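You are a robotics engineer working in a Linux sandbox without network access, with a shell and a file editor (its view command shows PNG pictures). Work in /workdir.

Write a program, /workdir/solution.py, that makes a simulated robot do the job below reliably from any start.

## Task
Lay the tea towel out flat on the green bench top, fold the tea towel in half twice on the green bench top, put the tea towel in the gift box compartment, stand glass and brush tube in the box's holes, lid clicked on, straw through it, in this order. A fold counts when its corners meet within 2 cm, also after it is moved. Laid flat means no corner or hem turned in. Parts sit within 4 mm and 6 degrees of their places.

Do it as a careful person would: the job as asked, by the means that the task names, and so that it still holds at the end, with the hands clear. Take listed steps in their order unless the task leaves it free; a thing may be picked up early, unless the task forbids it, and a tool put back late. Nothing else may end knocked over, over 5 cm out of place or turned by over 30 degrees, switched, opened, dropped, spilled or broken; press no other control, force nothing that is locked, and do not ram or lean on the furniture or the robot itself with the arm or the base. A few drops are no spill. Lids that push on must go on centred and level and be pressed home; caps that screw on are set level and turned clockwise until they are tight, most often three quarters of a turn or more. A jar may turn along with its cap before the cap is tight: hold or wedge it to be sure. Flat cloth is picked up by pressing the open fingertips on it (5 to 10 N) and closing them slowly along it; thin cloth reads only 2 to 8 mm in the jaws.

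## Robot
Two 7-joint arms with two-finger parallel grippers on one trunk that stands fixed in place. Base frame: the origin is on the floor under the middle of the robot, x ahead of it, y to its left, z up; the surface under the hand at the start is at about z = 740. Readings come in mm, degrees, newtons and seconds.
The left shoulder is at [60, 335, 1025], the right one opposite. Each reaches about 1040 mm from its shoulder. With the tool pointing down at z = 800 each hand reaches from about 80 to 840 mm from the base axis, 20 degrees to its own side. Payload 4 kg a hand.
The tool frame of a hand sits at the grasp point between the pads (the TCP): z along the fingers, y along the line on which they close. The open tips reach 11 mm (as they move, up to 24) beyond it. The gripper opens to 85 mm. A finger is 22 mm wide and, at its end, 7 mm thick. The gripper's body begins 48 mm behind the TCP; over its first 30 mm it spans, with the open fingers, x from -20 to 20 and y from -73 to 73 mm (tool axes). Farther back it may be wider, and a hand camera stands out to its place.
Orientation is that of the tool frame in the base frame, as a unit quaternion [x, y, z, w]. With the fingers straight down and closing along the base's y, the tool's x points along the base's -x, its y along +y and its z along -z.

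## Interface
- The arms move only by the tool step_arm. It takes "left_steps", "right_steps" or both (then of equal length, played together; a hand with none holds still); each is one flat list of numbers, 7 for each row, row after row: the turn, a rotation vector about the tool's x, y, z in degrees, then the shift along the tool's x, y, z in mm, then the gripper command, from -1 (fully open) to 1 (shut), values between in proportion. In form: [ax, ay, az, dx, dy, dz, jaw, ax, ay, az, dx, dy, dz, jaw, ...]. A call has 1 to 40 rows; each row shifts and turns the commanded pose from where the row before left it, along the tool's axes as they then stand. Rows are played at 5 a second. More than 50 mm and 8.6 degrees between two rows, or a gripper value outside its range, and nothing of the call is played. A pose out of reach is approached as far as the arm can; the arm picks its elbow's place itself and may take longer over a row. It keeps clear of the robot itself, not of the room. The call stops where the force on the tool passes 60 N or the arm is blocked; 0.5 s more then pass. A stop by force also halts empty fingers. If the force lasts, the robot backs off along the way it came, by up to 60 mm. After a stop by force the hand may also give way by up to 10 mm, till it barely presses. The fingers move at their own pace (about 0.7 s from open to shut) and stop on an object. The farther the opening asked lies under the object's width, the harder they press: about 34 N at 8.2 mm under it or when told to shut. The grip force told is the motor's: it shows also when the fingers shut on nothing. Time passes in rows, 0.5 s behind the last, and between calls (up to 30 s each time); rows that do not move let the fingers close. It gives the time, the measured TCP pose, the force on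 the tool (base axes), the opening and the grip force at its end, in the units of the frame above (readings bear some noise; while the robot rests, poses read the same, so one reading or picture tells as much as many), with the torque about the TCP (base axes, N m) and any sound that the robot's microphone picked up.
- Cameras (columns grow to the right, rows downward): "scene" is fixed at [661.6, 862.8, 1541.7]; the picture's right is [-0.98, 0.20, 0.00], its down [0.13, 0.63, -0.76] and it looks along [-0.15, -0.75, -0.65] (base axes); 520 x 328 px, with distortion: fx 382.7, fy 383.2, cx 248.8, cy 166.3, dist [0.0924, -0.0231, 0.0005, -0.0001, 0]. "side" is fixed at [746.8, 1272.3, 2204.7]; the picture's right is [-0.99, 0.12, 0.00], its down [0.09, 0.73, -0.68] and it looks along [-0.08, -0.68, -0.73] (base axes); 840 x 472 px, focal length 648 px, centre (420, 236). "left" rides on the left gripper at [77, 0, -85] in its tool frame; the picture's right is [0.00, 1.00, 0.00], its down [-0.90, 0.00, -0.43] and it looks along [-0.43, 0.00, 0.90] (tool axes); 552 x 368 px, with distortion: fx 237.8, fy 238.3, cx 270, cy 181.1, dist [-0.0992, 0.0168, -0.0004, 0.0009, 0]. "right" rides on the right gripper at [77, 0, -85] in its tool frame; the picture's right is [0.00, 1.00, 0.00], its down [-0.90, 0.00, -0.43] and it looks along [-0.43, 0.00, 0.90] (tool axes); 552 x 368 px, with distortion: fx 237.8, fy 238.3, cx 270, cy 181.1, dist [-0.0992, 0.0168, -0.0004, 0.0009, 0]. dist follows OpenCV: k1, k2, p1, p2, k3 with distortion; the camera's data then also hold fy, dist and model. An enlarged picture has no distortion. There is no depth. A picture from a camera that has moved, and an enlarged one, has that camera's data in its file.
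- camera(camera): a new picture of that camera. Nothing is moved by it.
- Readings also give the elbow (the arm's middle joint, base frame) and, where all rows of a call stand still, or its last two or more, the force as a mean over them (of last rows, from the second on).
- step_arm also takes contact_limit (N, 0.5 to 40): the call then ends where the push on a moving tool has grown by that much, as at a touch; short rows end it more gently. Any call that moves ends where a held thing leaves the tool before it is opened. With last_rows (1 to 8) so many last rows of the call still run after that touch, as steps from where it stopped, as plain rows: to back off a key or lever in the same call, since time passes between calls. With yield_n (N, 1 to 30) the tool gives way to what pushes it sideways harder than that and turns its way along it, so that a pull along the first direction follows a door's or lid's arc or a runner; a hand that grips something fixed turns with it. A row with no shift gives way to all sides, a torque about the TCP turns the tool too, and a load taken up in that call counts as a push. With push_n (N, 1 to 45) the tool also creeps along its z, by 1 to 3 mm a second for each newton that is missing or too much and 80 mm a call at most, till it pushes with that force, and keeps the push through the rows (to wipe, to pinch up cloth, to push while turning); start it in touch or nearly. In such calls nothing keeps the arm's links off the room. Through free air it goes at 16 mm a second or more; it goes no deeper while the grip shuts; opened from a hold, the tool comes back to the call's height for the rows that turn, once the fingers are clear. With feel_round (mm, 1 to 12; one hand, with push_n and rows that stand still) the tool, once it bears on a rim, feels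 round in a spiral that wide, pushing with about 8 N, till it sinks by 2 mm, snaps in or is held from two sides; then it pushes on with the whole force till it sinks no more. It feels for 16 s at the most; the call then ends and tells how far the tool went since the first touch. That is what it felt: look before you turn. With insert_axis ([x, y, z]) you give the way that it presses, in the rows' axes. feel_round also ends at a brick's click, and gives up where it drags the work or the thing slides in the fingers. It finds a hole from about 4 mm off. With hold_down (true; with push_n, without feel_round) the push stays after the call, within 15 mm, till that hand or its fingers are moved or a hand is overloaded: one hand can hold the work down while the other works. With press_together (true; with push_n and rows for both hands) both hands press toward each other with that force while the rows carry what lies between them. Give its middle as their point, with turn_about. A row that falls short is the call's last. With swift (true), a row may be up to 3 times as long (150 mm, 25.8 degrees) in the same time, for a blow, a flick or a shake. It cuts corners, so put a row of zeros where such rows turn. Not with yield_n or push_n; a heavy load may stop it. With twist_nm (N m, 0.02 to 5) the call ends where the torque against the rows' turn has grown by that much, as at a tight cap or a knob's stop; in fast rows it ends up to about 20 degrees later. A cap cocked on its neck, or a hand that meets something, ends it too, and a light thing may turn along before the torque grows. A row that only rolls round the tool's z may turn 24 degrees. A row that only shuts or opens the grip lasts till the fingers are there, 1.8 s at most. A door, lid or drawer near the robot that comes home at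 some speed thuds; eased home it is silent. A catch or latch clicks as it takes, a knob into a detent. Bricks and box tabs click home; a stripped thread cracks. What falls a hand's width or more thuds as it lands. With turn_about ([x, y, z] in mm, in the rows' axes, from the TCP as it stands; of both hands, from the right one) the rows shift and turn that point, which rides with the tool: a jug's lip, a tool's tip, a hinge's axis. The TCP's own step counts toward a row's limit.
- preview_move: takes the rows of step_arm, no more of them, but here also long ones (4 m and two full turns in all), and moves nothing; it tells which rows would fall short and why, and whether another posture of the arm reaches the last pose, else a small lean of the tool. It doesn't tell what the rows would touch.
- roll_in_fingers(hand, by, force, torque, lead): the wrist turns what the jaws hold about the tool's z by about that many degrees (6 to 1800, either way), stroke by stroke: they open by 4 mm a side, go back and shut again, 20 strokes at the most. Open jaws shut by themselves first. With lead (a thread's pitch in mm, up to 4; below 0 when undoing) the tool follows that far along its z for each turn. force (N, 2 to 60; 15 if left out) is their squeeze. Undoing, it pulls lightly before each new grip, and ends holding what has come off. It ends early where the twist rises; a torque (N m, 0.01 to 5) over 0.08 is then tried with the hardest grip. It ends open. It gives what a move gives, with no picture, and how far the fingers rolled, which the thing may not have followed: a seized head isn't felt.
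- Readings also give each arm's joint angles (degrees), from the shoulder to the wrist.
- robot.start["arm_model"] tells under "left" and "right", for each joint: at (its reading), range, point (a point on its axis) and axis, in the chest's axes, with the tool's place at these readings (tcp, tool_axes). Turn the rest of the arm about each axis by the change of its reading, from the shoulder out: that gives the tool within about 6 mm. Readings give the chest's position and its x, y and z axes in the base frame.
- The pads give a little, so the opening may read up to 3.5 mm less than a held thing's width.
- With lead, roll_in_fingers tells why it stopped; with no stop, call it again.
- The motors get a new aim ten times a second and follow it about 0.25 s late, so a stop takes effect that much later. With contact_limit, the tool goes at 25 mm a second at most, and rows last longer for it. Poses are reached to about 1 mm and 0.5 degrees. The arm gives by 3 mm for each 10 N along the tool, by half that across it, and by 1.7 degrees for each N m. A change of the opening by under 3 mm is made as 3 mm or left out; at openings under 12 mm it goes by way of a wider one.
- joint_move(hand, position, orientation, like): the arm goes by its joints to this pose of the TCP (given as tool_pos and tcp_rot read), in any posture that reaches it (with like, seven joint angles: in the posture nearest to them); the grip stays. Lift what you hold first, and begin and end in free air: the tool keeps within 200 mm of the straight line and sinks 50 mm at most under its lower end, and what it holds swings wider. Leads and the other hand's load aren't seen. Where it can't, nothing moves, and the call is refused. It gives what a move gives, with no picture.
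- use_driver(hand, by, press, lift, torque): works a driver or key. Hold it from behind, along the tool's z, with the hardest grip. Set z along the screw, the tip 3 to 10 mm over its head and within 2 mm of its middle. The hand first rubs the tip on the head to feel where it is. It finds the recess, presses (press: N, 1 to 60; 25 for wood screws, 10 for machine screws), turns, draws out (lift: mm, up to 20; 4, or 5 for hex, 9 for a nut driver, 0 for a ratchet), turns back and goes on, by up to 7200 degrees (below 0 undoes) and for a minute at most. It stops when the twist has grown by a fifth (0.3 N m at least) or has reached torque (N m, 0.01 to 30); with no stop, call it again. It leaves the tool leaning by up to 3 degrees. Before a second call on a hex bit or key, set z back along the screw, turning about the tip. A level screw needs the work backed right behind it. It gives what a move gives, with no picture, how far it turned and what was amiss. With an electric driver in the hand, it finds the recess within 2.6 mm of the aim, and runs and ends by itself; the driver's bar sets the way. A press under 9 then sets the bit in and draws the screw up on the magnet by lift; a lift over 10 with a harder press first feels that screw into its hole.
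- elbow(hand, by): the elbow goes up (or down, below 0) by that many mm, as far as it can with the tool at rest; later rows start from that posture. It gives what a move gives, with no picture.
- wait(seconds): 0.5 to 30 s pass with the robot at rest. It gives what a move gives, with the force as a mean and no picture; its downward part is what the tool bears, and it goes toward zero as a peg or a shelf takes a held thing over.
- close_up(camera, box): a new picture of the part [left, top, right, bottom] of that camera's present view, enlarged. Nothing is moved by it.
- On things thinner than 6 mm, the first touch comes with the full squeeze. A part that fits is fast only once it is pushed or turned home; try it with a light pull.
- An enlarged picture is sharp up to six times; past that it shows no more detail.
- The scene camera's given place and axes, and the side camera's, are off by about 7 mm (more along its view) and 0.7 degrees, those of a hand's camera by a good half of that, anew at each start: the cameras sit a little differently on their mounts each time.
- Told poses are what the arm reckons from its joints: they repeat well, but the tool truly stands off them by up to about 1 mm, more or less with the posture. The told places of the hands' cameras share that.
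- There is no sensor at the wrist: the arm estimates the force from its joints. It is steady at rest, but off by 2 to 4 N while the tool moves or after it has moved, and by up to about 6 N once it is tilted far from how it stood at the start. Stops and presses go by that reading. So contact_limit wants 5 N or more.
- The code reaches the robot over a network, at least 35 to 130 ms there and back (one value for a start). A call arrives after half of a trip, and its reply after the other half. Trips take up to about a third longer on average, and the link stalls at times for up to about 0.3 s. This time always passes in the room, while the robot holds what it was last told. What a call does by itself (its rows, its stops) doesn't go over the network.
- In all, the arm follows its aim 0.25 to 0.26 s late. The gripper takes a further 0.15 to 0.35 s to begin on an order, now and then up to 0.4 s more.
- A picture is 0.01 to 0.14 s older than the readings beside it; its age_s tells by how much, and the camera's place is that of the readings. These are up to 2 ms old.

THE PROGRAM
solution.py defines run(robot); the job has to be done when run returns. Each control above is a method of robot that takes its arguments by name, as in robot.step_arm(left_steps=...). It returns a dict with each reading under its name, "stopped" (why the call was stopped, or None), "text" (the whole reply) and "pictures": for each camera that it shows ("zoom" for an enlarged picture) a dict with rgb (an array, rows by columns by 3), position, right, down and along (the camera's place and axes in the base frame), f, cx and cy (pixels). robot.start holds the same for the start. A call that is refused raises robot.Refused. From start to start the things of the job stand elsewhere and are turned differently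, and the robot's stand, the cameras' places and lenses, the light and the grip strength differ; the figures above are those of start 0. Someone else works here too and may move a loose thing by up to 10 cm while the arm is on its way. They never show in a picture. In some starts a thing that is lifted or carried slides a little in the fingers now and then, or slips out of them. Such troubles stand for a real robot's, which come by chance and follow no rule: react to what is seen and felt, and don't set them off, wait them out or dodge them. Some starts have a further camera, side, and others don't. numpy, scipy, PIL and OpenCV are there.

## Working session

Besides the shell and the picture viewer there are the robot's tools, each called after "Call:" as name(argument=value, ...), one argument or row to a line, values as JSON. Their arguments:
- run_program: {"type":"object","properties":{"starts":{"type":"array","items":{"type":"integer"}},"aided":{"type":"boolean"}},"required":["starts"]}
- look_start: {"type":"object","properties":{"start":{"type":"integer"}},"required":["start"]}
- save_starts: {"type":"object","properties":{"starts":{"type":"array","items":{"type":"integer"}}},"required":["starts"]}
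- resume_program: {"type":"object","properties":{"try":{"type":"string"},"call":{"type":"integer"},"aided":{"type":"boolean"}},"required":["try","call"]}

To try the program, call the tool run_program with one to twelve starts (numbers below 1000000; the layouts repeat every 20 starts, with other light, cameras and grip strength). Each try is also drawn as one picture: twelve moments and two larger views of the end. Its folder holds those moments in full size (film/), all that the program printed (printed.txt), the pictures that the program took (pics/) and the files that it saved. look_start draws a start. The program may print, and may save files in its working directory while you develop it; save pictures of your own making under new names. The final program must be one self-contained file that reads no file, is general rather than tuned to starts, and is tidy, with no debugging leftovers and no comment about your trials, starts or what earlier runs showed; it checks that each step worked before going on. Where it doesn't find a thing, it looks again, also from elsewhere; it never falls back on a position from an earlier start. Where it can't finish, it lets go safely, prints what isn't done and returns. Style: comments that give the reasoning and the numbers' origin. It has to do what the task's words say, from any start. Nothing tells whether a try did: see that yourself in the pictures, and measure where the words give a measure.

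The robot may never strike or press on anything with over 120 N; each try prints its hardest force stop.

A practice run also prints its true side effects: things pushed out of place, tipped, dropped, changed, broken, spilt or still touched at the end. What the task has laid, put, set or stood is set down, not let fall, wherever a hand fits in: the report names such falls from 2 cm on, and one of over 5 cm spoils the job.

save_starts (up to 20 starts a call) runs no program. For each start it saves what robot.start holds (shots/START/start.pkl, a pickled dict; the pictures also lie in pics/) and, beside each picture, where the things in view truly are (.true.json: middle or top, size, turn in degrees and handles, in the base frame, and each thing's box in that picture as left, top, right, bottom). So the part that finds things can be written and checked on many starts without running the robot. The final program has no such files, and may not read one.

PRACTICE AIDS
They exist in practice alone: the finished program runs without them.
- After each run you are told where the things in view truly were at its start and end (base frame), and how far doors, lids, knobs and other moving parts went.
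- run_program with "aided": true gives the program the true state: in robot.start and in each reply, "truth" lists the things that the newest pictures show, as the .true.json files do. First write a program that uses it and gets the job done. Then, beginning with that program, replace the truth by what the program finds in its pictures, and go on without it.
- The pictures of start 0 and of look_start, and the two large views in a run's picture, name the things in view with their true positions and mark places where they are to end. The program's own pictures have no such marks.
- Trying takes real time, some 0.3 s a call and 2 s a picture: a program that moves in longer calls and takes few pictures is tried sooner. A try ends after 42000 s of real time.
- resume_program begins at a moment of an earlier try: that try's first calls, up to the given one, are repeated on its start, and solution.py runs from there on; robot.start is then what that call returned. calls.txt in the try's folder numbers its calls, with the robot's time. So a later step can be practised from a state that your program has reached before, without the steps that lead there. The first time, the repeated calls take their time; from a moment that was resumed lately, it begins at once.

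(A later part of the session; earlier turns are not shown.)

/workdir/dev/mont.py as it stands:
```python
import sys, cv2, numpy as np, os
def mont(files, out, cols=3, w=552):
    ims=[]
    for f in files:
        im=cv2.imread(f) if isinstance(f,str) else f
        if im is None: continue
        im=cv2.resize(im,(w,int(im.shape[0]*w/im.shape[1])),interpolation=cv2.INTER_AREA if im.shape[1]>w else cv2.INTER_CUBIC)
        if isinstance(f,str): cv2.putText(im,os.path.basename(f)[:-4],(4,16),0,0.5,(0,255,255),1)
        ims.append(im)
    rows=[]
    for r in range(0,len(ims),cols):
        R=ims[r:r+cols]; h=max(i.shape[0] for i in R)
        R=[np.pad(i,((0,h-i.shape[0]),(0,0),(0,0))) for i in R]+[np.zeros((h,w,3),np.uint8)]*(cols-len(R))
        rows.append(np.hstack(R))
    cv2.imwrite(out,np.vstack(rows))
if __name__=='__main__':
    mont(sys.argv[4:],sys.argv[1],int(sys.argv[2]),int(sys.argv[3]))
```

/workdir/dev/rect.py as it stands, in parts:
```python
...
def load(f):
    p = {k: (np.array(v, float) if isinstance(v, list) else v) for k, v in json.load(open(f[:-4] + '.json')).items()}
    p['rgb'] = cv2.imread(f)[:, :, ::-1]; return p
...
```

```bash
cd /workdir; cat dev/exp7.py; echo ------; cat dev/exp8.py
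```

```text
def run(robot):
    try: work(robot)
    except Lost as e: log('LOST', e)
    except Exception:
        import traceback; log('LOST crash', traceback.format_exc())
MATE = {0: 3, 3: 0, 1: 2, 2: 1}
def folds(A, c, y0, T):
    away = aim('right', [400, y0 - 200, 1000], -135, w=85)
    o = np.argsort(c[:, 1]); r = o[:2][np.argsort(c[o[:2], 0])]   # near right, far right
    s_fold(A, c[r[0], :2], c[r[1], :2], 435, np.array([XE + 345., y0 + 145]), 90, 'f1', lambda c: (c[MATE[r[0]], :2], c[MATE[r[1]], :2]), 2, 'perp', np.array([-3, -9]))
    m = [XE + 240, y0 + 145]
    c = top(A, m, 1060, 'fold1', right=away)
    log('FOLD1', gaps(c, [(r[0], MATE[r[0]]), (r[1], MATE[r[1]])]))
    if CFG['fix1']:
        i = max(r, key=lambda i: np.linalg.norm(c[i] - c[MATE[i]])); g = c[i, :2] + 45 * unit(m - c[i, :2]); e = (c[MATE[i]] - c[i])[:2]
        if np.linalg.norm(e) < 40:
            stroke(A, g, g + e, 0.5, 180); c0 = c
            c = top(A, m, 1060, 'fix1'); log('FIX1', gaps(c, [(r[0], MATE[r[0]]), (r[1], MATE[r[1]])]), 'asked', e, 'top', (c - c0)[i, :2], 'low', (c - c0)[MATE[i], :2])
    sR, sL = [r[0], MATE[r[0]]], [r[1], MATE[r[1]]]
    far = c[sR, :2].mean(0); u = unit(c[sL, :2].mean(0) - far); near = far + 215 * perp(u)
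    a = 55; M = np.array([XE + 285., y0 + 10]) + 108 * dirv(a)
    def target(c):
        t = c[sL, :2].mean(0); return t - 216 * dirv(a), t
    s_fold(A, near, far, 290, M, a, 'f2', target, 4, CFG['k2'], np.array([-4, -2]))
    m = M + 72 * perp(dirv(a))
    c = top(A, m, 1020, 'fold2', right=away)
    rep = lambda t: log(t, 'in hem frame', [turn(g, -a).round().astype(int).tolist() for g in gaps(c, [(sR[0], sR[1]), (sL[0], sL[1]), (sR[1], sL[0])])], 'max', int(max(np.linalg.norm(c[i] - c[j]) for i in range(4) for j in range(i))))
    rep('FOLD2')
    if CFG['fix2']:
        b = dirv(a - 45); s = c[:, :2] @ b; g1 = c[:, :2].mean(0); g1 = g1 + b * (s.min() - g1 @ b + 7 + 2)
        if s.max() - s.min() < 35:
            stroke(A, g1 + b * (s.max() - s.min() + 10), g1, -0.7, a + 45); c = top(A, m, 1020, 'fix2'); rep('FIX2')
    K = T['gift box compartment']; C = np.array(K['top'][:2]); ab = ang(C) + (K['yaw'] + 90 - ang(C)) % 180; dl = ab - a
    pL = c[:, :2].mean(0); pR = pL - 213 * dirv(a)
    got = take_edge(A, lambda k: (pR, pL), 1, (CFG['k3'], CFG['k3']), (-135 - dl / 2, 160 - dl / 2), 'carry'); now(A, 'c_held')
    P = Pair(A); D = P.pose[4]; n0 = perp(dirv(a)); n = perp(dirv(ab))
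    P.go([[*(P.pose[:2] + 50 * n0), 110, N, D - 4], [*(P.pose[:2] + 70 * n0), 215, N, N], [*(C + 85 * n), 215, ab, N]], v=32, hold=3); now(A, 'c_hang'); hands(A, 'hang')
    P.go([[*(C + 75 * n), 145, N, N], [*(C - 20 * n), 75, N, N], [*(C - 58 * n), 24, N, D]], v=18); now(A, 'c_over')
    release(A, SH, 7, back={h: turn(got[h][0] - got[h][1], dl) for h in SH}); a = ab
    A.move(left=rel(A, 'left', dz=100), right=rel(A, 'right', dz=100))
    c = top(A, C, 1060, 'box', right=aim('right', [400, -330, 1050], -135, w=85)); rep('BOX')
def is_flat(c):
    s = [np.linalg.norm(c[i] - c[(i + 1) % 4]) for i in range(4)]
    return OPEN[0] > 0.9 and min(s[0], s[2]) > 270 and min(s[1], s[3]) > 410
def curtain(A, y0, out, D):
    P = Pair(A); xa, xb = (XE + 100, XE + 490) if out else (XE + 500, XE + 80); y = y0 + 217
    P.go([[N, N, 130, N, N], [xa, y, 325, 90, D]], v=40, hold=4); hands(A, 'curtain'); now(A, 'hang')
    P.go([[xa + np.sign(xb - xa) * 20, y, 280, 90, D], [xb, y, 16, 90, D]], v=26); hands(A, 'laid'); now(A, 'laid')
def work(robot):
    global XE
    A = Arms(robot); T = truth(robot.start); L = layout(T)
    CFG.update(side=[17, 26][L % 2], drop=[3, 9][(L // 2) % 2], k2=[(24, 60), (26, 74)][(L // 4) % 2], k3=[(25, 80), (31, 84), (20, 70)][L % 3], fix1=L % 4 in (0, 3), fix2=L % 4 in (1, 3))
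    log('layout', L, CFG)
    ymax = lambda b: b['centre'][1] + b['size'][0] / 2 * abs(np.sin(np.radians(b['yaw']))) + b['size'][1] / 2 * abs(np.cos(np.radians(b['yaw'])))
    y0 = max(190, ymax(T['gift box']) + 55, ymax(T['narrow parts tray']) + 55); XE = xe = T['green bench top']['top'][0] - 400; log('y0', y0)
    m = np.array(T['tea towel']['centre'])
    c = top(A, m, 1100, 'heap', right=aim('right', [400, -20, 1050], -90, w=85))
    i0 = 0; p0 = np.array([xe + 130, y0 + 10]); p1 = np.array([xe + 490, min(y0 + 560, 800)]); a = ang(p1 - p0)
    for it in range(2):
        def f(k):
            cc = now(A) if k else c
            d = unit((cc[i0] - m)[:2]); g = cc[i0, :2] - (22 + 5 * k) * d; return {'left': (g, g, A.near(ang(d) + 180, 170), 58 + 8 * k)}
        grab(A, f, ['left'], 'first')
        mv(A, left=[rel(A, 'left', dz=100), aim('left', [*p0, 1310], a + 180, least=30)], hold=3); now(A, 'hang0')
        mv(A, v=38, left=aim('left', [*p1, 790], a + 180), right=view_aim('right', np.minimum(p1 - 470 * dirv(a), [420, 300]), 1040, a - 180))
        c = now(A, 'tip', ('right', 'left')); i2 = (i0 + 2) % 4; d02 = np.linalg.norm(c[i2] - c[i0]); log('LONG', d02)
        if d02 > 460 or it == 1: break
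        release(A, ['left'], 0, 'soft'); m = np.array([*(p1 - 250 * dirv(a)), 0])
        c = top(A, m, 1170, 'long', right=aim('right', [400, -20, 1050], -90, w=85)); i0 = int(np.argmin(c[:, :2] @ dirv(a)))
    def f(k):
        cc = now(A) if k else c
        d = unit((cc[i2] - cc[i0])[:2]); g = cc[i2, :2] - (22 + 5 * k) * d; return {'right': (g, g, ang(d), 58 + 8 * k)}
    grab(A, f, ['right'], 'tip')
    P = Pair(A); D = min(472, P.pose[4] + 12); y = min(y0 + 20 + D / 2, 790 - D / 2)
    P.go([[N, N, 110, N, N], [xe + 430, y, 270, 90, D]], v=40, hold=2); hands(A, 'diag')
    P.go([[xe + 95, y, 16, 90, D]], v=32)
    release(A, ['left'], 0, 'soft')
    c = top(A, [xe + 210, y], 1170, 'diag'); i1 = MATE[i2]
    def f(k):
        cc = now(A) if k else c; e = unit((cc[i2] - cc[i1])[:2])
        return {'left': spot(cc[i1, :2], e, -perp(e), 'perp', k, 240)}
    grab(A, f, ['left'], 'third')
    D = 435 - CFG['side'] - 30 - 3
    curtain(A, y0, True, D); release(A, SH, 0, 'soft')
    away = aim('right', [xe + 150, y0 - 150, 1000], -135, w=85)
    c = top(A, [xe + 370, y0 + 217], 1170, 'pass1', right=away); out = False
    for it in range(3):
        def f(k):
            cc = now(A) if k else c; o = np.argsort(cc[:, 0]); o = o[2:] if out else o[:2]; o = o[np.argsort(cc[o, 1])]
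            return cc[o[0], :2], cc[o[1], :2]
        got = take_edge(A, f, 1 if out else -1, ('perp', 'perp'), (-90, 270), 'edge'); now(A, 'held')
        D2 = Pair(A).pose[4] - 1; log('D', D2)
        curtain(A, y0, out, D2); release(A, SH, 0, 'soft', back={h: got[h][0] - got[h][1] for h in SH})
        c = top(A, [xe + (370 if out else 200), y0 + 217], 1170, 'pass%d' % (it + 2), right=away)
        if not out and is_flat(c): break
        out = not out
    log('FLAT', is_flat(c))
    folds(A, c, y0, T)
------
def run(robot):
    try: work(robot)
    except Lost as e: log('LOST', e)
    except Exception:
        import traceback; log('LOST crash', traceback.format_exc())
MATE = {0: 3, 3: 0, 1: 2, 2: 1}
class Hold:
    """hands on one line; pose = middle xy, fingertip height, heading of the line, spacing, tilt toward its left"""
    def __init__(s, A, hs, b=None):
        s.A = A; s.hs = list(hs); T = {h: tip_at(A, h) for h in hs}; m = np.mean(list(T.values()), 0); D = 0
        if len(s.hs) == 2: d = (T['left'] - T['right'])[:2]; b = ang(d); D = np.linalg.norm(d)
        s.pose = np.array([*m[:2], m[2] - 740, b, D, 0]); s.off = {h: A.at[h][3] - b for h in hs}; s.least = {h: 0 for h in hs}
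    def aims(s, p, w=0, up=0):
        out = {}
        for h in s.hs:
            sg = 1 if h == 'left' else -1; g = p[:2] + sg * p[4] / 2 * dirv(p[3]); lean = p[5] * perp(dirv(p[3]))
            if p[4]: lean = lean - sg * dirv(p[3]) * np.clip((190 - p[4]) / 4.5, 0, 20)
            lean = lean + lean_for(h, np.array([*g, 764 + p[2]]) - 309.5 * np.r_[np.sin(np.radians(lean)), np.cos(np.radians(np.linalg.norm(lean))) * -1 + 1], g - SH[h][:2], s.least[h] * (p[2] > 120))
            a = tip_aim(h, g, p[2], p[3] + s.off[h], w, lean); a[:3] -= up * orient(*a[3:6]).apply([0, 0, 1]); out[h] = a
        return out
    def go(s, poses, v=45, hold=0):
        P = {h: [] for h in s.hs}
        for p, vv in zip(poses, v if np.ndim(v) else [v] * len(poses)):
            p = np.where(np.isnan(p), s.pose, p); d = p - s.pose
            n = int(np.ceil(max(1e-6, (np.linalg.norm(d[:3]) + abs(np.radians(d[3])) * p[4] / 2 + abs(d[4]) / 2) / vv, abs(d[3]) / 7, abs(d[5]) / 7)))
            for i in range(1, n + 1):
                for h, a in s.aims(s.pose + d * i / n).items(): P[h].append(a)
            s.pose = p
        return mv(s.A, v=49, hold=hold, **P)
    def let_go(s):
        seq = [(0, 0, 26), (26, 2, 26), (26, 6, 26), (26, 20, 26), (26, 45, 26), (26, 85, 26)]
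        P = {h: [] for h in s.hs}
        for w, up, wj in seq:
            for h, a in s.aims(s.pose, w, up).items(): a[6] = wj; P[h].append(a)
        s.A.move(**P)
        s.A.move(**{h: rel(s.A, h, dz=50) for h in s.hs})
def lay(A, P, end, b, sg, free, tag, floor=0, rim=False):
    """drag the hanging cloth down so that the grip ends at end, travelling to the left (sg=1) or right of heading b"""
    t = sg * perp(dirv(b)); T = -sg * CFG['tilt']; D = P.pose[4] - 2 * (P.pose[4] > 0)
    at = lambda back, z, tilt: [*(end - back * t), z + floor, b, D, tilt]
    if rim:
        P.go([[N, N, free + 85, N, D, 0], at(rim + 35, free + 80, 0), at(rim + 35, free + 15, 0)], v=36, hold=3); now(A, tag + '_hang'); hands(A, 'hang')
        P.go([at(rim - 25, free + 10, 0), at(free * .55, free * .55, T * .5), at(25, 30, T), at(0, 13, T)], v=22)
    else:
        P.go([[N, N, free + 35, N, D, 0], at(free + CFG['more'], free + 30, 0)], v=36, hold=3); now(A, tag + '_hang'); hands(A, 'hang')
        P.go([at(free + CFG['more'] - 60, free - 25, 0), at(free * .5, free * .45, T * .5), at(20, 24, T), at(0, 12, T)], v=22)
    now(A, tag + '_laid'); P.let_go()
def report(tag, c, pairs, b):
    log(tag, 'gaps along/across crease', [turn((c[i] - c[j])[:2], -b).round().astype(int).tolist() for i, j in pairs], 'max', int(max(np.linalg.norm(c[i] - c[j]) for i, j in pairs)))
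def near_yaw(a, y): return y + (a - y + 90) % 180 - 90
ALL = [(0, 1), (0, 2), (0, 3), (1, 2), (1, 3), (2, 3)]
def folds(A, c, y0, T, ref):
    V = CFG['V']; away = aim('right', [400, y0 - 200, 1000], -135, w=85)
    o = np.argsort(c[:, 0]); nr, fr = [s[np.argsort(c[s, 1])] for s in (o[:2], o[2:])]
    Lx, Ly = (435, 290) if V == 3 else (290, 435); tr = nr if ref == 'near' else fr
    u = unit((c[tr[1]] - c[tr[0]])[:2]); b = ang(u); m = c[tr, :2].mean(0) + perp(u) * Lx / 2 * (-1 if ref == 'near' else 1)
    log('middle', m, 'mean', c.mean(0))
    g = {'right': m - (Ly / 2 - 22) * u, 'left': m + (Ly / 2 - 22) * u}; W = CFG['W1']
    grab(A, lambda k: {h: (g[h], g[h], near_yaw(b, -90 if h == 'right' else 270), W + 8 * k) for h in SH}, SH, 'f1'); now(A, 'f1_held')
    P = Hold(A, SH); free = Lx / 2 - W / 2
    if V == 1: b = 90; end = np.array([XE + 110., y0 + 217]); sg = 1
    else: b = 10; end = np.array([XE + 40 + Ly / 2, y0 + 45 + Ly * .09]); sg = -1
    lay(A, P, end, b, sg, free, 'f1'); t = sg * perp(dirv(b)); m = end - t * (free - W / 2) / 2
    c = top(A, m + [30, 0], 1130, 'fold1', right=away); report('FOLD1', c, [(nr[0], fr[0]), (nr[1], fr[1])], b)
    pR, pL = c[[nr[0], fr[0]], :2].mean(0), c[[nr[1], fr[1]], :2].mean(0); u = unit(pL - pR); t = sg * perp(u); hem = (pR + pL) / 2; wide = Lx / 2 - 6; W = CFG['W2']
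    if V == 1:
        hs = ['left']; g = {'left': hem + t * wide * CFG['across']}; b0 = near_yaw(ang(t), 180); yaw = {'left': b0}; b = b0; sg = -1 if perp(dirv(b))[1] < 0 else 1
        end = np.array([XE + 190., y0 + 290])
    else:
        hs = SH; g = {'left': hem + 18 * t, 'right': hem + (wide - 18) * t}; b0 = None; yaw = {h: near_yaw(ang(t), -90 if h == 'right' else 270) for h in SH}; b = 90; sg = 1
        end = np.array([XE + 270., y0 + 30 + wide / 2])
    CFG['apart'] = np.clip((190 - wide + 36) / 4.5, 0, 20) * (V > 1)
    grab(A, lambda k: {h: (g[h], g[h], yaw[h], W) for h in hs}, hs, 'f2', thick=CFG['th2']); now(A, 'f2_held')
    P = Hold(A, hs, b0); free = Ly / 2 - W / 2
    lay(A, P, end, b, sg, free, 'f2'); t = sg * perp(dirv(b)); m = end - t * (free - W / 2) / 2
    c = top(A, m + [20, 0], 1040, 'fold2', right=away); report('FOLD2', c, ALL, b)
    u = dirv(b); s = (c[:, :2].mean(0) - end) @ u
    crease = c[:, :2].mean(0) + t * (Ly / 2 - 8) - np.sign(s) * u * wide / 2; W = CFG['W3']
    K = T['gift box compartment']; C = np.array(K['top'][:2]); long = V < 3
    tb = dirv(K['yaw'] + 90 * long); tb = tb * np.sign(tb @ (([60, 335] if V == 1 else [60, 0]) - C)); dl = (ang(tb) - ang(t) + 180) % 360 - 180
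    if V > 1 and not -10 < b + dl < 170: tb = -tb; dl = (ang(tb) - ang(t) + 180) % 360 - 180
    def sp(k):
        out = {}
        for h in hs:
            p = crease + (u * (wide / 2 - 20) * (1 if h == 'left' else -1) if V > 1 else 0); g0 = p - t * (W / 2 - 14)
            out[h] = (g0, g0 - t * (W / 2 - 4), near_yaw(b, {'right': -90, 'left': 270}[h] if V > 1 else 180 - dl / 2), W)
        return out
    grab(A, sp, hs, 'carry', rise=7); now(A, 'c_held')
    P = Hold(A, hs, b); free = Ly / 2 - (W - 14); room = 280 if long else 218; rim = free + (room - Ly / 2) / 2 + 5
    lay(A, P, C + tb * (rim - room / 2), b + dl, sg, free, 'c', floor=8, rim=rim)
    c = top(A, C, 1060, 'box', right=aim('right', [400, -330, 1050], -135, w=85)); report('BOX', c, ALL, b + dl)
def is_flat(c):
    s = [np.linalg.norm(c[i] - c[(i + 1) % 4]) for i in range(4)]
    return OPEN[0] > 0.9 and min(s[0], s[2]) > 270 and min(s[1], s[3]) > 410
def curtain(A, y0, out, D, long=True):
    P = Hold(A, SH); y = y0 + (217 if long else 145); H = 262 if long else 407
    if out:
        P.least['right'] = 25
        P.go([[N, N, H * .5, N, N, 0], [XE + 70, y, H + 55, 90, D, 0], [XE - 35, y, H + 45, 90, D, 0], [XE - 35, y, H - 45, 90, D, 0]], v=38, hold=3); hands(A, 'curtain'); now(A, 'hang')
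        P.go([[XE + 60, y, H - 60, 90, D, 0], [XE + H + 45, y, 16, 90, D, 0]], v=26)
    else:
        P.go([[N, N, 130, N, N, 0], [XE + 470, y, 325, 90, D, 0]], v=40, hold=4); hands(A, 'curtain'); now(A, 'hang')
        P.go([[XE + 450, y, 280, 90, D, 0], [XE + 70, y, 16, 90, D, 0]], v=26)
    hands(A, 'laid'); now(A, 'laid')
def work(robot):
    global XE
    A = Arms(robot); T = truth(robot.start); L = layout(T)
    V, k = {1: (3, 0), 7: (3, 1), 10: (3, 2), 5: (3, 3), 8: (2, 0), 9: (2, 1), 12: (2, 2), 14: (2, 3), 2: (1, 0), 3: (1, 1), 6: (1, 2), 13: (1, 3)}[L]
    CFG.update(V=V, side=24, drop=10, tilt=[35, 35, 35, 15][k], more=70, W1=[46, 62][k % 2], W2=[84, 66][k // 2], th2=[1.5, 0][k % 2], across=[.5, .55, .45, .5][k], W3=[80, 62][(k + 1) // 2 % 2], r1=['press', 'press', 'soft', 'press'][k], apart=0)
    log('layout', L, CFG)
    ymax = lambda b: b['centre'][1] + b['size'][0] / 2 * abs(np.sin(np.radians(b['yaw']))) + b['size'][1] / 2 * abs(np.cos(np.radians(b['yaw'])))
    y0 = max(190, ymax(T['gift box']) + 55, ymax(T['narrow parts tray']) + 55); XE = xe = T['green bench top']['top'][0] - 400; log('y0', y0)
    m = np.array(T['tea towel']['centre'])
    c = top(A, m, 1100, 'heap', right=aim('right', [400, -20, 1050], -90, w=85))
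    i0 = 0; p0 = np.array([xe + 130, y0 + 10]); p1 = np.array([xe + 490, min(y0 + 560, 800)]); a = ang(p1 - p0)
    def f(k):
        cc = now(A) if k else c
        d = unit((cc[i0] - m)[:2]); g = cc[i0, :2] - (22 + 5 * k) * d; return {'left': (g, g, A.near(ang(d) + 180, 170), 58 + 8 * k)}
    grab(A, f, ['left'], 'first')
    mv(A, left=[rel(A, 'left', dz=100), aim('left', [*p0, 1310], a + 180, least=30)], hold=3)
    mv(A, v=38, left=aim('left', [*p1, 790], a + 180), right=view_aim('right', np.minimum(p1 - 470 * dirv(a), [420, 300]), 1040, a - 180))
    c = now(A, 'tip', ('right', 'left')); i2 = (i0 + 2) % 4; d02 = np.linalg.norm(c[i2] - c[i0]); log('LONG', d02)
    def f(k):
        cc = now(A) if k else c
        d = unit((cc[i2] - cc[i0])[:2]); g = cc[i2, :2] - (18 + 5 * k) * d; return {'right': (g, g, ang(d), 58 + 8 * k)}
    grab(A, f, ['right'], 'tip')
    P = Pair(A); D = min(472, P.pose[4] + 12); y = min(y0 + 20 + D / 2, 790 - D / 2)
    P.go([[N, N, 110, N, N], [xe + 430, y, 270, 90, D]], v=40, hold=2); hands(A, 'diag')
    P.go([[xe + 95, y, 16, 90, D]], v=32)
    release(A, ['left'], 0, 'soft')
    c = top(A, [xe + 210, y], 1170, 'diag'); i1 = MATE[i2]
    def f(k):
        cc = now(A) if k else c; e = unit((cc[i2] - cc[i1])[:2])
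        return {'left': spot(cc[i1, :2], e, -perp(e), 'perp', k, 240)}
    got = grab(A, f, ['left'], 'third')
    curtain(A, y0, True, 435 - CFG['side'] - 30 - 3); release(A, SH, 0, CFG['r1'], back={'left': np.array([22., 0]), 'right': np.zeros(2)})
    away = aim('right', [xe + 150, y0 - 150, 1000], -135, w=85)
    c = top(A, [xe + 190, y0 + 217], 1170, 'pass1', right=away); ref = 'near'; log('FLAT1', is_flat(c))
    if V == 3:
        o = np.argsort(c[:, 1])[:2]; o = o[np.argsort(c[o, 0])]; o = np.argsort(c[:, 0])[:2]; o = o[np.argsort(c[o, 1])]
        r = np.argsort(c[:, 1])[:2]; r = r[np.argsort(c[r, 0])]
        got = take_edge(A, lambda k: (c[r[0], :2], c[r[1], :2]), 1, ('perp', 'perp'), (-150, 150), 'short')
        P = Hold(A, SH); P.go([[N, P.pose[1] + 100, 230, N, N, 0], [XE + 200, y0 + 145, 460, 90, N, 0]], v=38)
        curtain(A, y0, True, P.pose[4] - 2, False); release(A, SH, 0, 'press', back={h: np.array([22., 0]) for h in SH})
        c = top(A, [xe + 280, y0 + 145], 1230, 'pass2', right=away); log('FLAT2', is_flat(c))
    elif not is_flat(c):
        o = np.argsort(c[:, 0])[:2]; o = o[np.argsort(c[o, 1])]
        got = take_edge(A, lambda k: (c[o[0], :2], c[o[1], :2]), -1, ('perp', 'perp'), (-90, 270), 'edge')
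        curtain(A, y0, False, Pair(A).pose[4] - 1); release(A, SH, 0, 'press', back={h: got[h][0] - got[h][1] for h in SH})
        c = top(A, [xe + 200, y0 + 217], 1170, 'pass2', right=away); ref = 'far'; log('FLAT2', is_flat(c))
    folds(A, c, y0, T, ref)
```

```bash
cd /workdir; cat dev/clamp.py; echo ------; cat dev/exp11a.py; echo -----; cat dev/second.py; echo -----; cat dev/survey.py; cat dev/var.sh dev/rect.py dev/kin.py dev/fake.py
```

```text
def near_yaw(a, y): return y + (a - y + 90) % 180 - 90
ALL = [(0, 1), (0, 2), (0, 3), (1, 2), (1, 3), (2, 3)]
def report(tag, c, pairs, b):
    log(tag, 'gaps along/across', [turn((c[i] - c[j])[:2], -b).round().astype(int).tolist() for i, j in pairs], 'max', int(max(np.linalg.norm(c[i] - c[j]) for i, j in pairs)))
def slide(A, path, dz, v=14, W=85, tag='slide'):
    """press the open fingertips down at path[0] = (x, y, yaw) and wipe along the path"""
    T = lambda p, z: tip_aim('left', p[:2], z, p[2], W, d=along_tool('left', p[:2], p[2]))
    A.move(v=[45, 30], keep=True, left=[T(path[0], 60), T(path[0], 16)])
    A.move(v=6, keep=True, left=T(path[0], dz)); f = A.last['left_wrist_force']
    P = []
    for p, q in zip(path, path[1:]):
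        p, q = np.array(p), np.array(q); n = int(np.ceil(max(np.linalg.norm((q - p)[:2]) / v, abs(q[2] - p[2]) / 5)))
        P += [T(p + (q - p) * i / n, dz) for i in range(1, n + 1)]
    A.move(keep=True, hold=1, left=P); log(tag, 'F', f, A.last['left_wrist_force'])
    A.move(v=[8, 40], left=[T(path[-1], 14), T(path[-1], 70)])
def pad_aim(P, yaw, lean, w, wj=None):
    """aim that puts the tip of the lower pad at P"""
    R = orient(yaw, *lean); z, n = R.apply([0, 0, 1]), R.apply([0, 1, 0]); n = n * np.sign(n[2])
    return np.array([*(np.array(P, float) - tip(w) * z + w / 2 * n), yaw, *lean, w if wj is None else wj])
def clamp(A, y, tag, b=0, tilt=57, W=70):
    at = lambda dx, dz, w, wj=None, t=tilt: pad_aim([*([XE - 11 * abs(np.sin(np.radians(b))), y] + dx * dirv(b)), 740 + dz], 270 + b, t * dirv(b), w, wj)
    A.move(left=[at(-60, 70, W, t=30), at(-65, -10, W), at(-60, -42, W)], keep=True); look(A, tag + '_before', [XE - 10, y, 735])
    A.move(v=14, keep=True, left=[at(-6, -42, W)]); look(A, tag + '_under', [XE - 10, y, 735])
    ws = np.linspace(W, 0, 7)
    A.move(v=11, keep=True, left=[at(-6, -2, W)] + [at(-6, -2, w) for w in ws[1:]] + [at(-6, 0, 0), at(-6, 2, 0), at(-6, 4, 0)])
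    r = A.last; log('CLAMP', tag, 'w', r['left_gripper_width'], r['left_grasp_force'], 'F', r['left_wrist_force'], 'q', [int(x) for x in r['left_joint angles']])
    if not 1 < r['left_gripper_width'] < 20: raise Lost('clamp')
    return look(A, tag + '_shut', [XE - 10, y, 735])
def look(A, tag, P=None, half=90):
    r = zoom(A, 'left', tip_at(A, 'left') if P is None else P, half); shot(tag, r); t = truth(r).get('tea towel')
    c = np.array(t['own_corners']) if t else now(A)
    log('  ', tag, c.astype(int).tolist(), 'tip', tip_at(A, 'left'))
    return c
def held(g, z, tilt, u, yaw):
    """closed fingertips at g, z over the bench, pointing along u by tilt"""
    lean = tilt * np.asarray(u, float)
    for k in range(50):
        a = tip_aim('left', g, z, yaw, 0, lean)
        if np.linalg.norm(a[:3] - 309.5 * orient(*a[3:6]).apply([0, 0, 1]) - SH['left']) < 712: break
        lean = lean + unit(np.asarray(g) - SH['left'][:2])
    return tip_aim('left', g, z, yaw, 0, lean)
def go(A, aims, v, **k):
    for i in range(3):
        r = A.move(v=v, left=aims, keep=True, **k)
        if not r['stopped']: return
        aims = np.atleast_2d(aims); j = int(np.argmin(np.linalg.norm(aims[:, :3] - A.pos('left'), axis=1))); aims = aims[j:]
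    raise Lost('stopped')
def arc(f, keys, n=3):
    keys = np.array(keys, float); out = []
    for p, q in zip(keys, keys[1:]): out += [f(*(p + (q - p) * i / n)) for i in range(1, n + 1)]
    return out
def unclamp(A, back):
    a = A.at['left']; R = orient(*a[3:6]); z = R.apply([0, 0, 1]); P = tip_at(A, 'left'); u = -unit(z[:2])
    at = lambda d, up, w, wj=None: pad_aim(P + [*(d * u), up], a[3], a[4:6], w, wj)
    A.move(v=10, keep=True, left=[at(0, 2, 0, 24), at(1, 2, 24), at(3, 2, 24), at(10, 3, 24), at(back, 12, 24)])
    A.move(v=35, left=[at(back + 10, 45, 24), at(back + 10, 70, 24)])
------
def run(robot):
    try: work(robot)
    except Lost as e: log('LOST', e)
    except Exception:
        import traceback; log('LOST crash', traceback.format_exc())
def to_plane(pic, uv, z):
    uv = np.atleast_2d(uv).astype(float); d = np.array(pic['along']) + np.outer((uv[:, 0] - pic['cx']) / pic['f'], pic['right']) + np.outer((uv[:, 1] - pic['cy']) / pic['f'], pic['down'])
    return (np.array(pic['position']) + d * ((z - pic['position'][2]) / d[:, 2])[:, None])[:, :2]
def outline(pic):
    im = pic['rgb'].astype(float); m = ((im[..., 0] > 95) & (im[..., 0] > .8 * im[..., 1])).astype(np.uint8)
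    m = cv2.morphologyEx(m, cv2.MORPH_CLOSE, np.ones((3, 3)))
    return to_plane(pic, max(cv2.findContours(m, cv2.RETR_EXTERNAL, cv2.CHAIN_APPROX_NONE)[0], key=cv2.contourArea)[:, 0], 744)
def near_end(A, p, tag):
    A.move(left=view_aim('left', p, 1060)); r = A.r.close_up(camera='left', box=[100, 0, 440, 226]); c = tw(shot(tag, r))
    if r['pictures']['zoom']['rgb'] is None: return c, np.array([XE + 20., 630]), np.array([1., 0])
    P = outline(r['pictures']['zoom']); P = P[P[:, 0] < P[:, 0].min() + 110]
    (cx, cy), (w, h), a = cv2.minAreaRect(P.astype(np.float32)); u = dirv((a + 45) % 90 - 45); s, t = P @ u, P @ perp(u)
    m = u * np.percentile(s, 8) + perp(u) * (t.min() + t.max()) / 2; log('end', m, ang(u), 'width', t.max() - t.min())
    return c, m, u
def work(robot):
    global XE
    A = Arms(robot); r = robot.camera(camera='left'); T = truth(r); T.update(truth(robot.camera(camera='scene'))); T.update(truth(robot.camera(camera='right'))); XE = 230.
    A.at['left'][3] = 180
    CFG.update(over=24, off=68, path='high', tilt=50, diag=34); CFG.update(VAR)
    c = np.array(T['tea towel']['own_corners']); nr, fr = ends(c); Y = 620; wide = 140; over = CFG['over']
    frame = lambda c: (c[nr, :2].mean(0), c[fr, :2].mean(0), unit(c[nr, :2].mean(0) - c[fr, :2].mean(0)))
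    pn, pf, u = frame(c); m = (pn + pf) / 2 + perp(u) * wide / 2; b = ang(u) % 360
    slide(A, [[*m, b + 90], [XE + 290, Y, 270]], 0.5, tag='turn')
    c, m, u = near_end(A, [XE + 150, Y + 30], 'turned')
    slide(A, [[*(m + 50 * u), 180 + ang(u)], [XE + 70, Y + 20, 180]], 0.5, tag='pull')
    c, m, u = near_end(A, [XE + 100, Y + 20], 'pulled')
    slide(A, [[*(m + 60 * u), 180 + ang(u)], [XE + 60 - over, Y + 20, 180]], 0.5, tag='pull'); c = now(A, 'over', ('left',)); report('PULLED', c, [nr, fr], 180)
    g0 = np.array([XE, c[nr, 1].mean() - CFG['off']]); c = clamp(A, g0[1], 'k1'); d_in = over - 6
    pn, pf, u = frame(c); u = -u; b = ang(u); H = lambda x, z, t: held(g0 + x * u, z, t, u, 270 + b); T2 = CFG['tilt']
    if CFG['path'] == 'high': keys = [(-6, 8, 57), (-60, 60, 55), (-120, 100, 50), (-70, 170, 20), (20, 170, -15), (100, 110, -45), (150, 50, -T2)]
    else: keys = [(-6, 8, 57), (-60, 40, 57), (-165, 50, 57), (-140, 95, 20), (-90, 100, -20), (0, 70, -T2), (150, 45, -T2)]
    go(A, arc(H, keys[:5]), 30); look(A, 'f2_mid', half=170); go(A, arc(H, keys[4:]), 30)
    c = look(A, 'f2_near', half=170); pf = c[fr, :2].mean(0); g = pf - d_in * u - CFG['off'] * perp(u)
    go(A, held(g, 10, -T2, u, 270 + b), 14); look(A, 'f2_over', half=130)
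    unclamp(A, 30); A.move(left=[N, N, 900, N, 0, 0, N]); m = pf + turn([-105, -wide / 2], b)
    c = top(A, m + [20, 0], 1040, 'fold2'); stack('FOLD2', c, b + 90, [*nr, *fr])
-----
def ends(c):
    o = np.argsort(np.linalg.norm(c - c[0], axis=1)); a, b = o[:2], o[2:]
    return (a, b) if c[a, 1].mean() - c[a, 0].mean() > c[b, 1].mean() - c[b, 0].mean() else (b, a)
def spread(c): return max(np.linalg.norm(c[i] - c[j]) for i, j in ALL)
def stack(tag, c, b, order):
    m = c[:, :2].mean(0); log(tag, 'max', int(spread(c)), 'along/across', [turn(c[i, :2] - m, -b).round().astype(int).tolist() for i in order], 'z', [int(c[i, 2] - 740) for i in order])
def slow_pinch(A, g, yaw, W, dz, step, stop=0, up=0):
    T = lambda z, w, wj=None: np.r_[tip_aim('left', g, z, yaw, w)[:6], w if wj is None else wj]
    A.move(v=[45, 30], keep=True, left=[T(55, W), T(12, W)]); A.move(v=5, keep=True, left=T(dz, W)); f0 = A.last['left_wrist_force'][2]; t0 = A.last['time_s']
    ws = np.linspace(W, max(stop, 14), int(np.ceil((W - max(stop, 14)) / step)) + 1)
    P = [T(dz, a, b) for a, b in zip(ws, ws[1:])]
    for i, p in enumerate(P): p[:2] += (-1) ** i * 0.9 * dirv(yaw)
    A.move(keep=True, left=P); f1 = A.last['left_wrist_force'][2]; look(A, 'hump', [*(g - 50 * dirv(yaw)), 755], 60)
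    A.move(keep=True, left=[T(dz + up, ws[-1]), T(dz + up, ws[-1], 0), T(dz + up, 0), T(dz + up + 2, 0)], hold=2)
    r = A.last; log('SLOW', W, 'F', f0, f1, 'w', r['left_gripper_width'], r['left_grasp_force'], 'dt', round(r['time_s'] - t0, 1))
def fold2(A, c, hem_side):
    """hem_side: unit vector from the first crease to the hems"""
    Y = 640; wide = 141; nr, fr = ends(c); pn, pf = c[nr, :2].mean(0), c[fr, :2].mean(0); u = unit(pn - pf); n = perp(u) * np.sign(perp(u) @ hem_side)
    g = (pn + pf) / 2 - n * wide * CFG['across']; W = CFG['W2']; yaw = near_yaw(ang(n), 180)
    log('before', c.astype(int).tolist()); yaw = A.near(ang(-n), 200)
    if CFG['slow']: slow_pinch(A, g, yaw, W, *CFG['slow'])
    else: grab(A, lambda k: {'left': (g, g, yaw, W + 6 * k)}, ['left'], 'f2', thick=CFG['th2'])
    look(A, 'f2_held', [*(g + 50 * n), 765], 60); go(A, rel(A, 'left', dz=70), 15); look(A, 'f2_up', [*(g + 50 * n), 825], 80); log('w', A.last['left_gripper_width'], A.last['left_grasp_force'])
    cam_is_hem = -dirv(yaw) @ n < 0; cam_is_hem = dirv(yaw) @ n < 0
    side = 1 if cam_is_hem else -1      # hems at +y when the yaw is 270
    plus = turn([1, 0], yaw - 270)      # this half ends on top
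    top_, low = (nr, fr) if u @ plus > 0 else (fr, nr)
    lo = lambda p: sorted(p, key=lambda i: c[i, 2])
    order = [*lo(low)[::-1], *lo(top_)]
    H = lambda x, z, t, dy=0: held([XE + x, Y + dy], z, t, [1, 0], 270); free = 217 - W / 2
    go(A, rel(A, 'left', dz=free - 60), 36)
    for i, how in enumerate(CFG['lays']):
        if i: go(A, arc(H, [(free + 45, 12, -35), (free - 20, 110, -15), (free - 90, free + 30, 0)]), 36)
        if how == 'edge':
            go(A, [H(-40, free + 30, 0), H(-40, 75, 0)], 36, hold=3); now(A, 'hang', ('scene', 'left'))
            go(A, arc(H, [(-40, 75, 0), (30, 55, -15), (free, 30, -35), (free + 45, 12, -35)]), 20)
        elif how == 'high':
            go(A, [H(-30, free + 30, 0), H(-30, free - 50, 0)], 36, hold=3)
            go(A, arc(H, [(-30, free - 50, 0), (40, free - 60, 0), (free - 40, 70, -25), (free + 45, 12, -35)]), 20)
        else:
            go(A, H(15, free + 30, 0), 36, hold=3)
            go(A, arc(H, [(15, free + 30, 0), (50, free - 25, 0), (45 + free * .5, free * .45, -18), (free + 25, 24, -35), (free + 45, 12, -35)]), 22)
        stack('LAY ' + how, now(A, 'lay', ('left',)), 90, order)
    if CFG.get('quick'): raise Lost('done')
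    unclamp(A, 30); A.move(left=[N, N, 900, N, 0, 0, N])
    c = top(A, [XE + 150, Y], 1040, 'fold2'); stack('FOLD2', c, 90, order)
    return c, side, order, np.array([XE + 45 + 217 - W / 2 + 15, Y])
def carry(A, c, side, order, crease, T):
    wide = 141; p = c[:, :2].mean(0); q = crease - p; b0 = ang(q) + side * np.degrees(np.arctan2(wide * CFG['across'], 212)); th = CFG['diag']
    lg, sh = dirv(b0), -side * perp(dirv(b0)); g = p + 85 * lg + wide / 2 * sh; b1 = side * th
    Yc = 640 + side * (0 if th else CFG['off']); p1 = np.array([XE - CFG['over'], Yc]); g1 = p1 + turn(g - p, b1 - b0)
    slide(A, [[*g, 180 + b0], [*g1, 180 + b1]], 4, tag='pull2'); c = top(A, [XE + 100, 640], 1040, 'pulled2'); stack('PULLED2', c, 90 + b1, order)
    y = c[:, 1].mean() - side * (0 if th else CFG['off']); c = clamp(A, y, 'k2'); stack('CLAMPED2', c, 90, order)
    hold_at = turn(np.array([XE - 6, y]) - (p1 + turn(106 * lg + wide / 2 * sh, b1 - b0)), -b1)   # from the stack's middle, in its frame
    K = T['gift box compartment']; C = np.array(K['top'][:2]); u = dirv(K['yaw'] + 90); u = u * np.sign(u @ (C - [60, 335]))
    end = C + 22 * u + turn(hold_at, ang(u)); u = turn(u, -b1); yaw = 270 + ang(u); free = (261 if th else 217) - CFG['over'] + 6
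    H = lambda x, z, t: held([XE + x, y], z, t, [1, 0], 270); B = lambda s, z, t: held(end + s * u, z, t, u, yaw)
    go(A, arc(H, [(-6, 8, 57), (-10, 120, 35), (60, free + 90, 10)]), 40, right=aim('right', [400, -330, 1050], -135, w=85))
    go(A, [B(free + 45, free + 85, 10), B(free + 45, free + 10, 10)], 40, hold=3); now(A, 'c_hang', ('scene', 'left'))
    go(A, arc(B, [(free + 45, free + 10, 10), (free - 20, free + 5, 10), (free * .55, free * .55, 25), (25, 38, 40), (0, 18, 40)]), 22); look(A, 'c_laid', half=130)
    unclamp(A, 25)
    c = top(A, C, 1060, 'box'); stack('BOX', c, ang(u) + b1 + 90, order)
-----
def run(robot):
    A = Arms(robot); T = truth(robot.start); out = []
    def snap(tag, h, box=None):
        r = robot.camera(camera=h) if box is None else robot.close_up(camera=h, box=box)
        p = list(r['pictures'].values())[0]
        out.append(dict(tag=tag, h=h, pic=p, pos=A.pos(h), quat=A.last[h + '_tcp_rot'], w=A.last[h + '_gripper_width'], box=box, truth=r.get('truth')))
    B = np.array(T['gift box']['centre']); R = np.array(T['narrow parts tray']['centre']); m = (B + R) / 2
    snap('start', 'right'); snap('start', 'left')
    A.move(left=aim('left', [400, 500, 1100], 180, w=85), right=view_aim('right', [480, -30], 1250, -180)); snap('wide', 'right')
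    for h, yaws, other in (('right', (-180, -90, -270), {}), ('left', (180, 270, 90), {})):
        if h == 'left': A.move(right=aim('right', [400, -450, 1100], -180, w=85))
        for yaw in yaws:
            A.move(**{h: view_aim(h, [min(B[0], 520), B[1]], 1120, yaw)}); snap('box', h); snap('boxz', h, [100, 0, 440, 226])
        if h == 'right':
            for yaw in (-180, -90):
                A.move(right=view_aim(h, R + [30, 0, 0], 1090, yaw)); snap('tray', h); snap('trayz', h, [100, 0, 440, 226])
            for name in ('dark gift lid', 'gift glass', 'green brush tube'):
                P = np.array(T[name]['centre'])
                A.move(right=[P[0] + 10, P[1], 960, -180, 0, 0, 85]); r = zoom(A, h, P, 70); out.append(dict(tag=name, h=h, pic=r['pictures']['zoom'], pos=A.pos(h), quat=A.last[h + '_tcp_rot'], truth=r.get('truth')))
    pickle.dump(out, open('survey.pkl', 'wb'))
#!/bin/bash
cd /workdir; (cat dev/base.py dev/cloth.py dev/clamp.py dev/second.py dev/${2:-exp10a}.py; echo "VAR = dict($1)") > solution.py
import json, cv2, numpy as np
def load(f):
    p = {k: (np.array(v, float) if isinstance(v, list) else v) for k, v in json.load(open(f[:-4] + '.json')).items()}
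    p['rgb'] = cv2.imread(f)[:, :, ::-1]; return p
def project(pic, P):
    d = np.asarray(P, float) - pic['position']; z = d @ pic['along']
    x, y = d @ pic['right'] / z, d @ pic['down'] / z
    k = pic.get('dist', np.zeros(5)); r2 = x * x + y * y; g = 1 + k[0] * r2 + k[1] * r2 * r2
    return np.stack([pic['cx'] + pic['f'] * x * g, pic['cy'] + pic.get('fy', pic['f']) * y * g], -1)
def rect(pic, x0=200, x1=720, y0=130, y1=780, s=1, z=742):
    """top view: up = +x, left = +y"""
    X, Y = np.meshgrid(np.arange(x1, x0, -s), np.arange(y1, y0, -s), indexing='ij')
    uv = project(pic, np.stack([X, Y, np.full_like(X, z)], -1)).astype(np.float32)
    return cv2.remap(np.ascontiguousarray(pic['rgb']), uv[..., 0], uv[..., 1], cv2.INTER_CUBIC)
import numpy as np, pickle
from scipy.spatial.transform import Rotation as Rot
from scipy.optimize import least_squares
S=pickle.load(open('/workdir/shots/0/start.pkl','rb'))
CH=np.array(S['chest position'])
def fk(h,q,pts=False):
    m=S['arm_model'][h]; R=np.eye(3); t=np.zeros(3); P=[]
    for a,p,ax,qi in zip(m['at'],m['point'],m['axis'],q):
        p=np.array(p); ax=np.array(ax)/np.linalg.norm(ax)
        P.append(R@p+t+CH)
        r=Rot.from_rotvec(ax*np.radians(qi-a)).as_matrix()
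        t=t+R@(p-r@p); R=R@r
    out=R@np.array(m['tcp'])+t+CH, Rot.from_matrix(R@np.array(m['tool_axes']).T)
    return (*out,np.array(P)) if pts else out
def ik(h,p,R,q0):
    rg=np.array(S['arm_model'][h]['range'])
    q0=np.clip(q0,rg[:,0]+.1,rg[:,1]-.1)
    def f(q):
        a,B,P=fk(h,q,True)
        return np.r_[a-p,3*(B.inv()*R).as_rotvec(degrees=True),0.03*(q-q0),0.001*(1500-P[3][2])]
    s=least_squares(f,q0,bounds=(rg[:,0],rg[:,1]),max_nfev=40)
    return s.x,np.linalg.norm(s.fun[:6])
if __name__=='__main__':
    for h,q,p in [('left',[-120.4,31.2,-139.6,92.1,48.3,35.0,154.1],[521.7,421.8,1447.3]),('right',[-45.9,89.2,-84.9,102.1,-44.6,45.0,128.4],[519.7,-100.5,1149.9])]:
        print(fk(h,q)[0],p)
    def orient(yaw,az=0,lean=0):
        a=np.radians(az)
        return Rot.from_rotvec(np.radians(lean)*np.array([np.sin(a),-np.cos(a),0]))*Rot.from_euler('z',yaw,degrees=True)*Rot.from_quat([0,1,0,0])
    def run(h,W):
        q=np.array(S['arm_model'][h]['at']); prev=np.r_[S[h+'_tool_pos'],0,0,0]
        for w in W:
            w=np.array(w,float)
            for k in np.linspace(0,1,9)[1:]:
                u=prev+(w-prev)*k; u[4]=w[4] if w[5] else prev[4]
                q,e=ik(h,u[:3],orient(*u[3:]),q)
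            prev=w; print(h,w,'err %.1f'%e,q.round(),fk(h,q,True)[2][3].round())
    run('left',[[450,450,1000,180,0,25],[500,520,764,220,0,0],[400,330,1300,270,0,30],[430,800,790,270,0,0],[650,800,1020,270,0,0],[300,800,770,270,0,0],[550,680,764,270,0,0],[660,730,1060,270,0,0],[290,730,764,270,0,0],[290,600,764,270,0,0],[400,300,764,270,0,0]])
    run('right',[[400,100,1000,-90,90,20],[400,330,764,-90,90,25],[650,330,1020,-90,90,50],[300,330,770,-90,90,20],[660,325,1060,-90,90,50],[580,325,764,-90,90,35],[430,325,900,-90,90,35],[290,325,764,-90,90,35]])
"""dry run: checks rows and reach with the kinematic model; truth is static"""
import sys, pickle, json, numpy as np
sys.path.insert(0,'/workdir/dev'); sys.path.insert(0,'/workdir')
from kin import *
class Fake:
    class Refused(Exception): pass
    def __init__(s,i,things=None):
        s.start=pickle.load(open(f'/workdir/shots/{i}/start.pkl','rb')); T={}
        for c in s.start['pictures']:
            for t in json.load(open(f'/workdir/shots/{i}/pics/000_{c}.true.json'))['things']: T[t['name']]=t
        s.start['truth']=list(T.values()); s.T=T; s.st=dict(s.start)
        s.p={h:(np.array(s.st[h+'_tool_pos']),Rot.from_quat(s.st[h+'_tcp_rot'])) for h in('left','right')}
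    def step_arm(s,**k):
        for h in s.p:
            if h+'_steps' in k:
                R_=np.reshape(k[h+'_steps'],(-1,7)); assert len(R_)<=40; p,R=s.p[h]; q=np.array(s.st[h+'_joint angles'])
                for i,r in enumerate(R_):
                    assert np.linalg.norm(r[:3])<=8.6 and np.linalg.norm(r[3:6])<=50,r
                    p=p+R.apply(r[3:6]); R=R*Rot.from_rotvec(r[:3],degrees=True)
                    if i%4==3 or i==len(R_)-1:
                        q,e=ik(h,p,R,q)
                        if e>2: print('unreachable',h,p.round(),e.round(),q.round())
                s.st[h+'_gripper_width']=max(3,(1-R_[-1][6])*42.5)
                s.p[h]=p,R; s.st[h+'_tool_pos']=p.round(1).tolist(); s.st[h+'_tcp_rot']=R.as_quat().tolist(); s.st[h+'_joint angles']=q.tolist()
        s.st['time_s']+=len(R_)*.2+.6
        return dict(s.st)
    def camera(s,**k):
        s.T['tea towel']['own_corners']=s.seq.pop(0) if s.seq else s.T['tea towel']['own_corners']
        return dict(s.st)
    def close_up(s,**k): return dict(s.st)
```

```bash
cd /workdir; ls v/s | head -40; python3 dev/mont.py v/m.png 3 552 v/s/1_3_box.png v/s/1_4_boxz.png v/s/1_6_boxz.png v/s/1_10_trayz.png v/s/1_12_trayz.png v/s/1_9_tray.png 2>&1; python3 - <<'E'
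import pickle
S=pickle.load(open('/workdir/runs/019_start1/survey.pkl','rb'))
for t in S[2]['truth']: print(t)
print({k:v for k,v in S[3]['pic'].items() if k!='rgb'})
print({k:v for k,v in S[4]['pic'].items() if k!='rgb'})
E
```

```text
10_00_start.png
10_01_start.png
10_02_wide.png
10_03_box.png
10_04_boxz.png
10_05_box.png
10_06_boxz.png
10_07_box.png
10_08_boxz.png
10_09_tray.png
10_10_trayz.png
10_11_tray.png
10_12_trayz.png
10_13_lid.png
10_14_glass.png
10_15_tube.png
10_16_box.png
10_17_boxz.png
10_18_box.png
10_19_boxz.png
10_20_box.png
10_21_boxz.png
15_00_start.png
15_01_start.png
15_02_wide.png
15_03_box.png
15_04_boxz.png
15_05_box.png
15_06_boxz.png
15_07_box.png
15_08_boxz.png
15_09_tray.png
15_10_trayz.png
15_11_tray.png
15_12_trayz.png
15_13_lid.png
15_14_glass.png
15_15_tube.png
15_16_box.png
15_17_boxz.png
[ WARN:0@0.007] global loadsave.cpp:275 findDecoder imread_('v/s/1_3_box.png'): can't open/read file: check file path/integrity
[ WARN:0@0.007] global loadsave.cpp:275 findDecoder imread_('v/s/1_4_boxz.png'): can't open/read file: check file path/integrity
[ WARN:0@0.007] global loadsave.cpp:275 findDecoder imread_('v/s/1_6_boxz.png'): can't open/read file: check file path/integrity
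[ WARN:0@0.015] global loadsave.cpp:275 findDecoder imread_('v/s/1_9_tray.png'): can't open/read file: check file path/integrity
{'name': 'tea towel', 'centre': [424.0, 399.0, 760.0], 'corners': [[305.0, 335.0, 741.0], [391.0, 280.0, 765.0], [540.0, 507.0, 751.0], [540.0, 507.0, 751.0]], 'top_z': 795.0, 'own_corners': [[540.0, 507.0, 751.0], [529.0, 403.0, 754.0], [305.0, 335.0, 741.0], [460.0, 445.0, 791.0]], 'lies_open': 0.23}
{'name': 'green bench top', 'top': [630.0, 230.0, 740.0], 'size': [1250.0, 800.0], 'yaw': 90.0}
{'name': 'gift box compartment', 'top': [624.0, -17.0, 744.0], 'size': [218.0, 280.0], 'yaw': 0.0}
{'name': 'gift box', 'centre': [588.0, -17.0, 760.0], 'size': [300.0, 290.0, 40.0], 'yaw': 0.0, 'tilt': 0, 'foot_top_z': [740.0, 780.0]}
{'name': 'gift glass', 'centre': [314.0, -31.0, 801.0], 'size': [56.0, 56.0, 112.0], 'yaw': 89.0, 'tilt': 0, 'foot_top_z': [745.0, 857.0]}
{'name': 'short steel straw', 'centre': [313.0, -101.0, 822.0], 'size': [8.0, 8.0, 155.0], 'yaw': 89.0, 'tilt': 0, 'foot_top_z': [745.0, 900.0]}
{'name': 'green brush tube', 'centre': [312.0, -157.0, 801.0], 'size': [21.0, 21.0, 112.0], 'yaw': 89.0, 'tilt': 0, 'foot_top_z': [745.0, 857.0]}
{'name': 'dark gift lid', 'centre': [314.0, 51.0, 753.0], 'size': [55.0, 55.0, 17.0], 'yaw': 89.0, 'tilt': 0, 'foot_top_z': [745.0, 762.0]}
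{'name': 'narrow parts tray', 'centre': [313.0, -49.0, 754.0], 'size': [280.0, 95.0, 29.0], 'yaw': -91.0, 'tilt': 0, 'foot_top_z': [740.0, 769.0]}
{'position': array([ 519.2,  -16.8, 1120. ]), 'right': array([ 0.0043, -1.    , -0.0041]), 'down': array([-0.9639, -0.0052,  0.2663]), 'along': array([-0.2663,  0.0029, -0.9639]), 'f': 237.8, 'cx': 270.0, 'cy': 181.1, 'fy': 238.3, 'dist': array([-0.0992,  0.0168, -0.0004,  0.0009,  0.    ]), 'model': 'radial', 'age_s': 0.024}
{'position': array([ 519.3,  -16.9, 1120.1]), 'right': array([ 0.0042, -1.    , -0.0045]), 'down': array([-0.9639, -0.0053,  0.2661]), 'along': array([-0.2661,  0.0033, -0.9639]), 'f': 346.4, 'cx': 276.9, 'cy': 298.3, 'age_s': 0.054}
```

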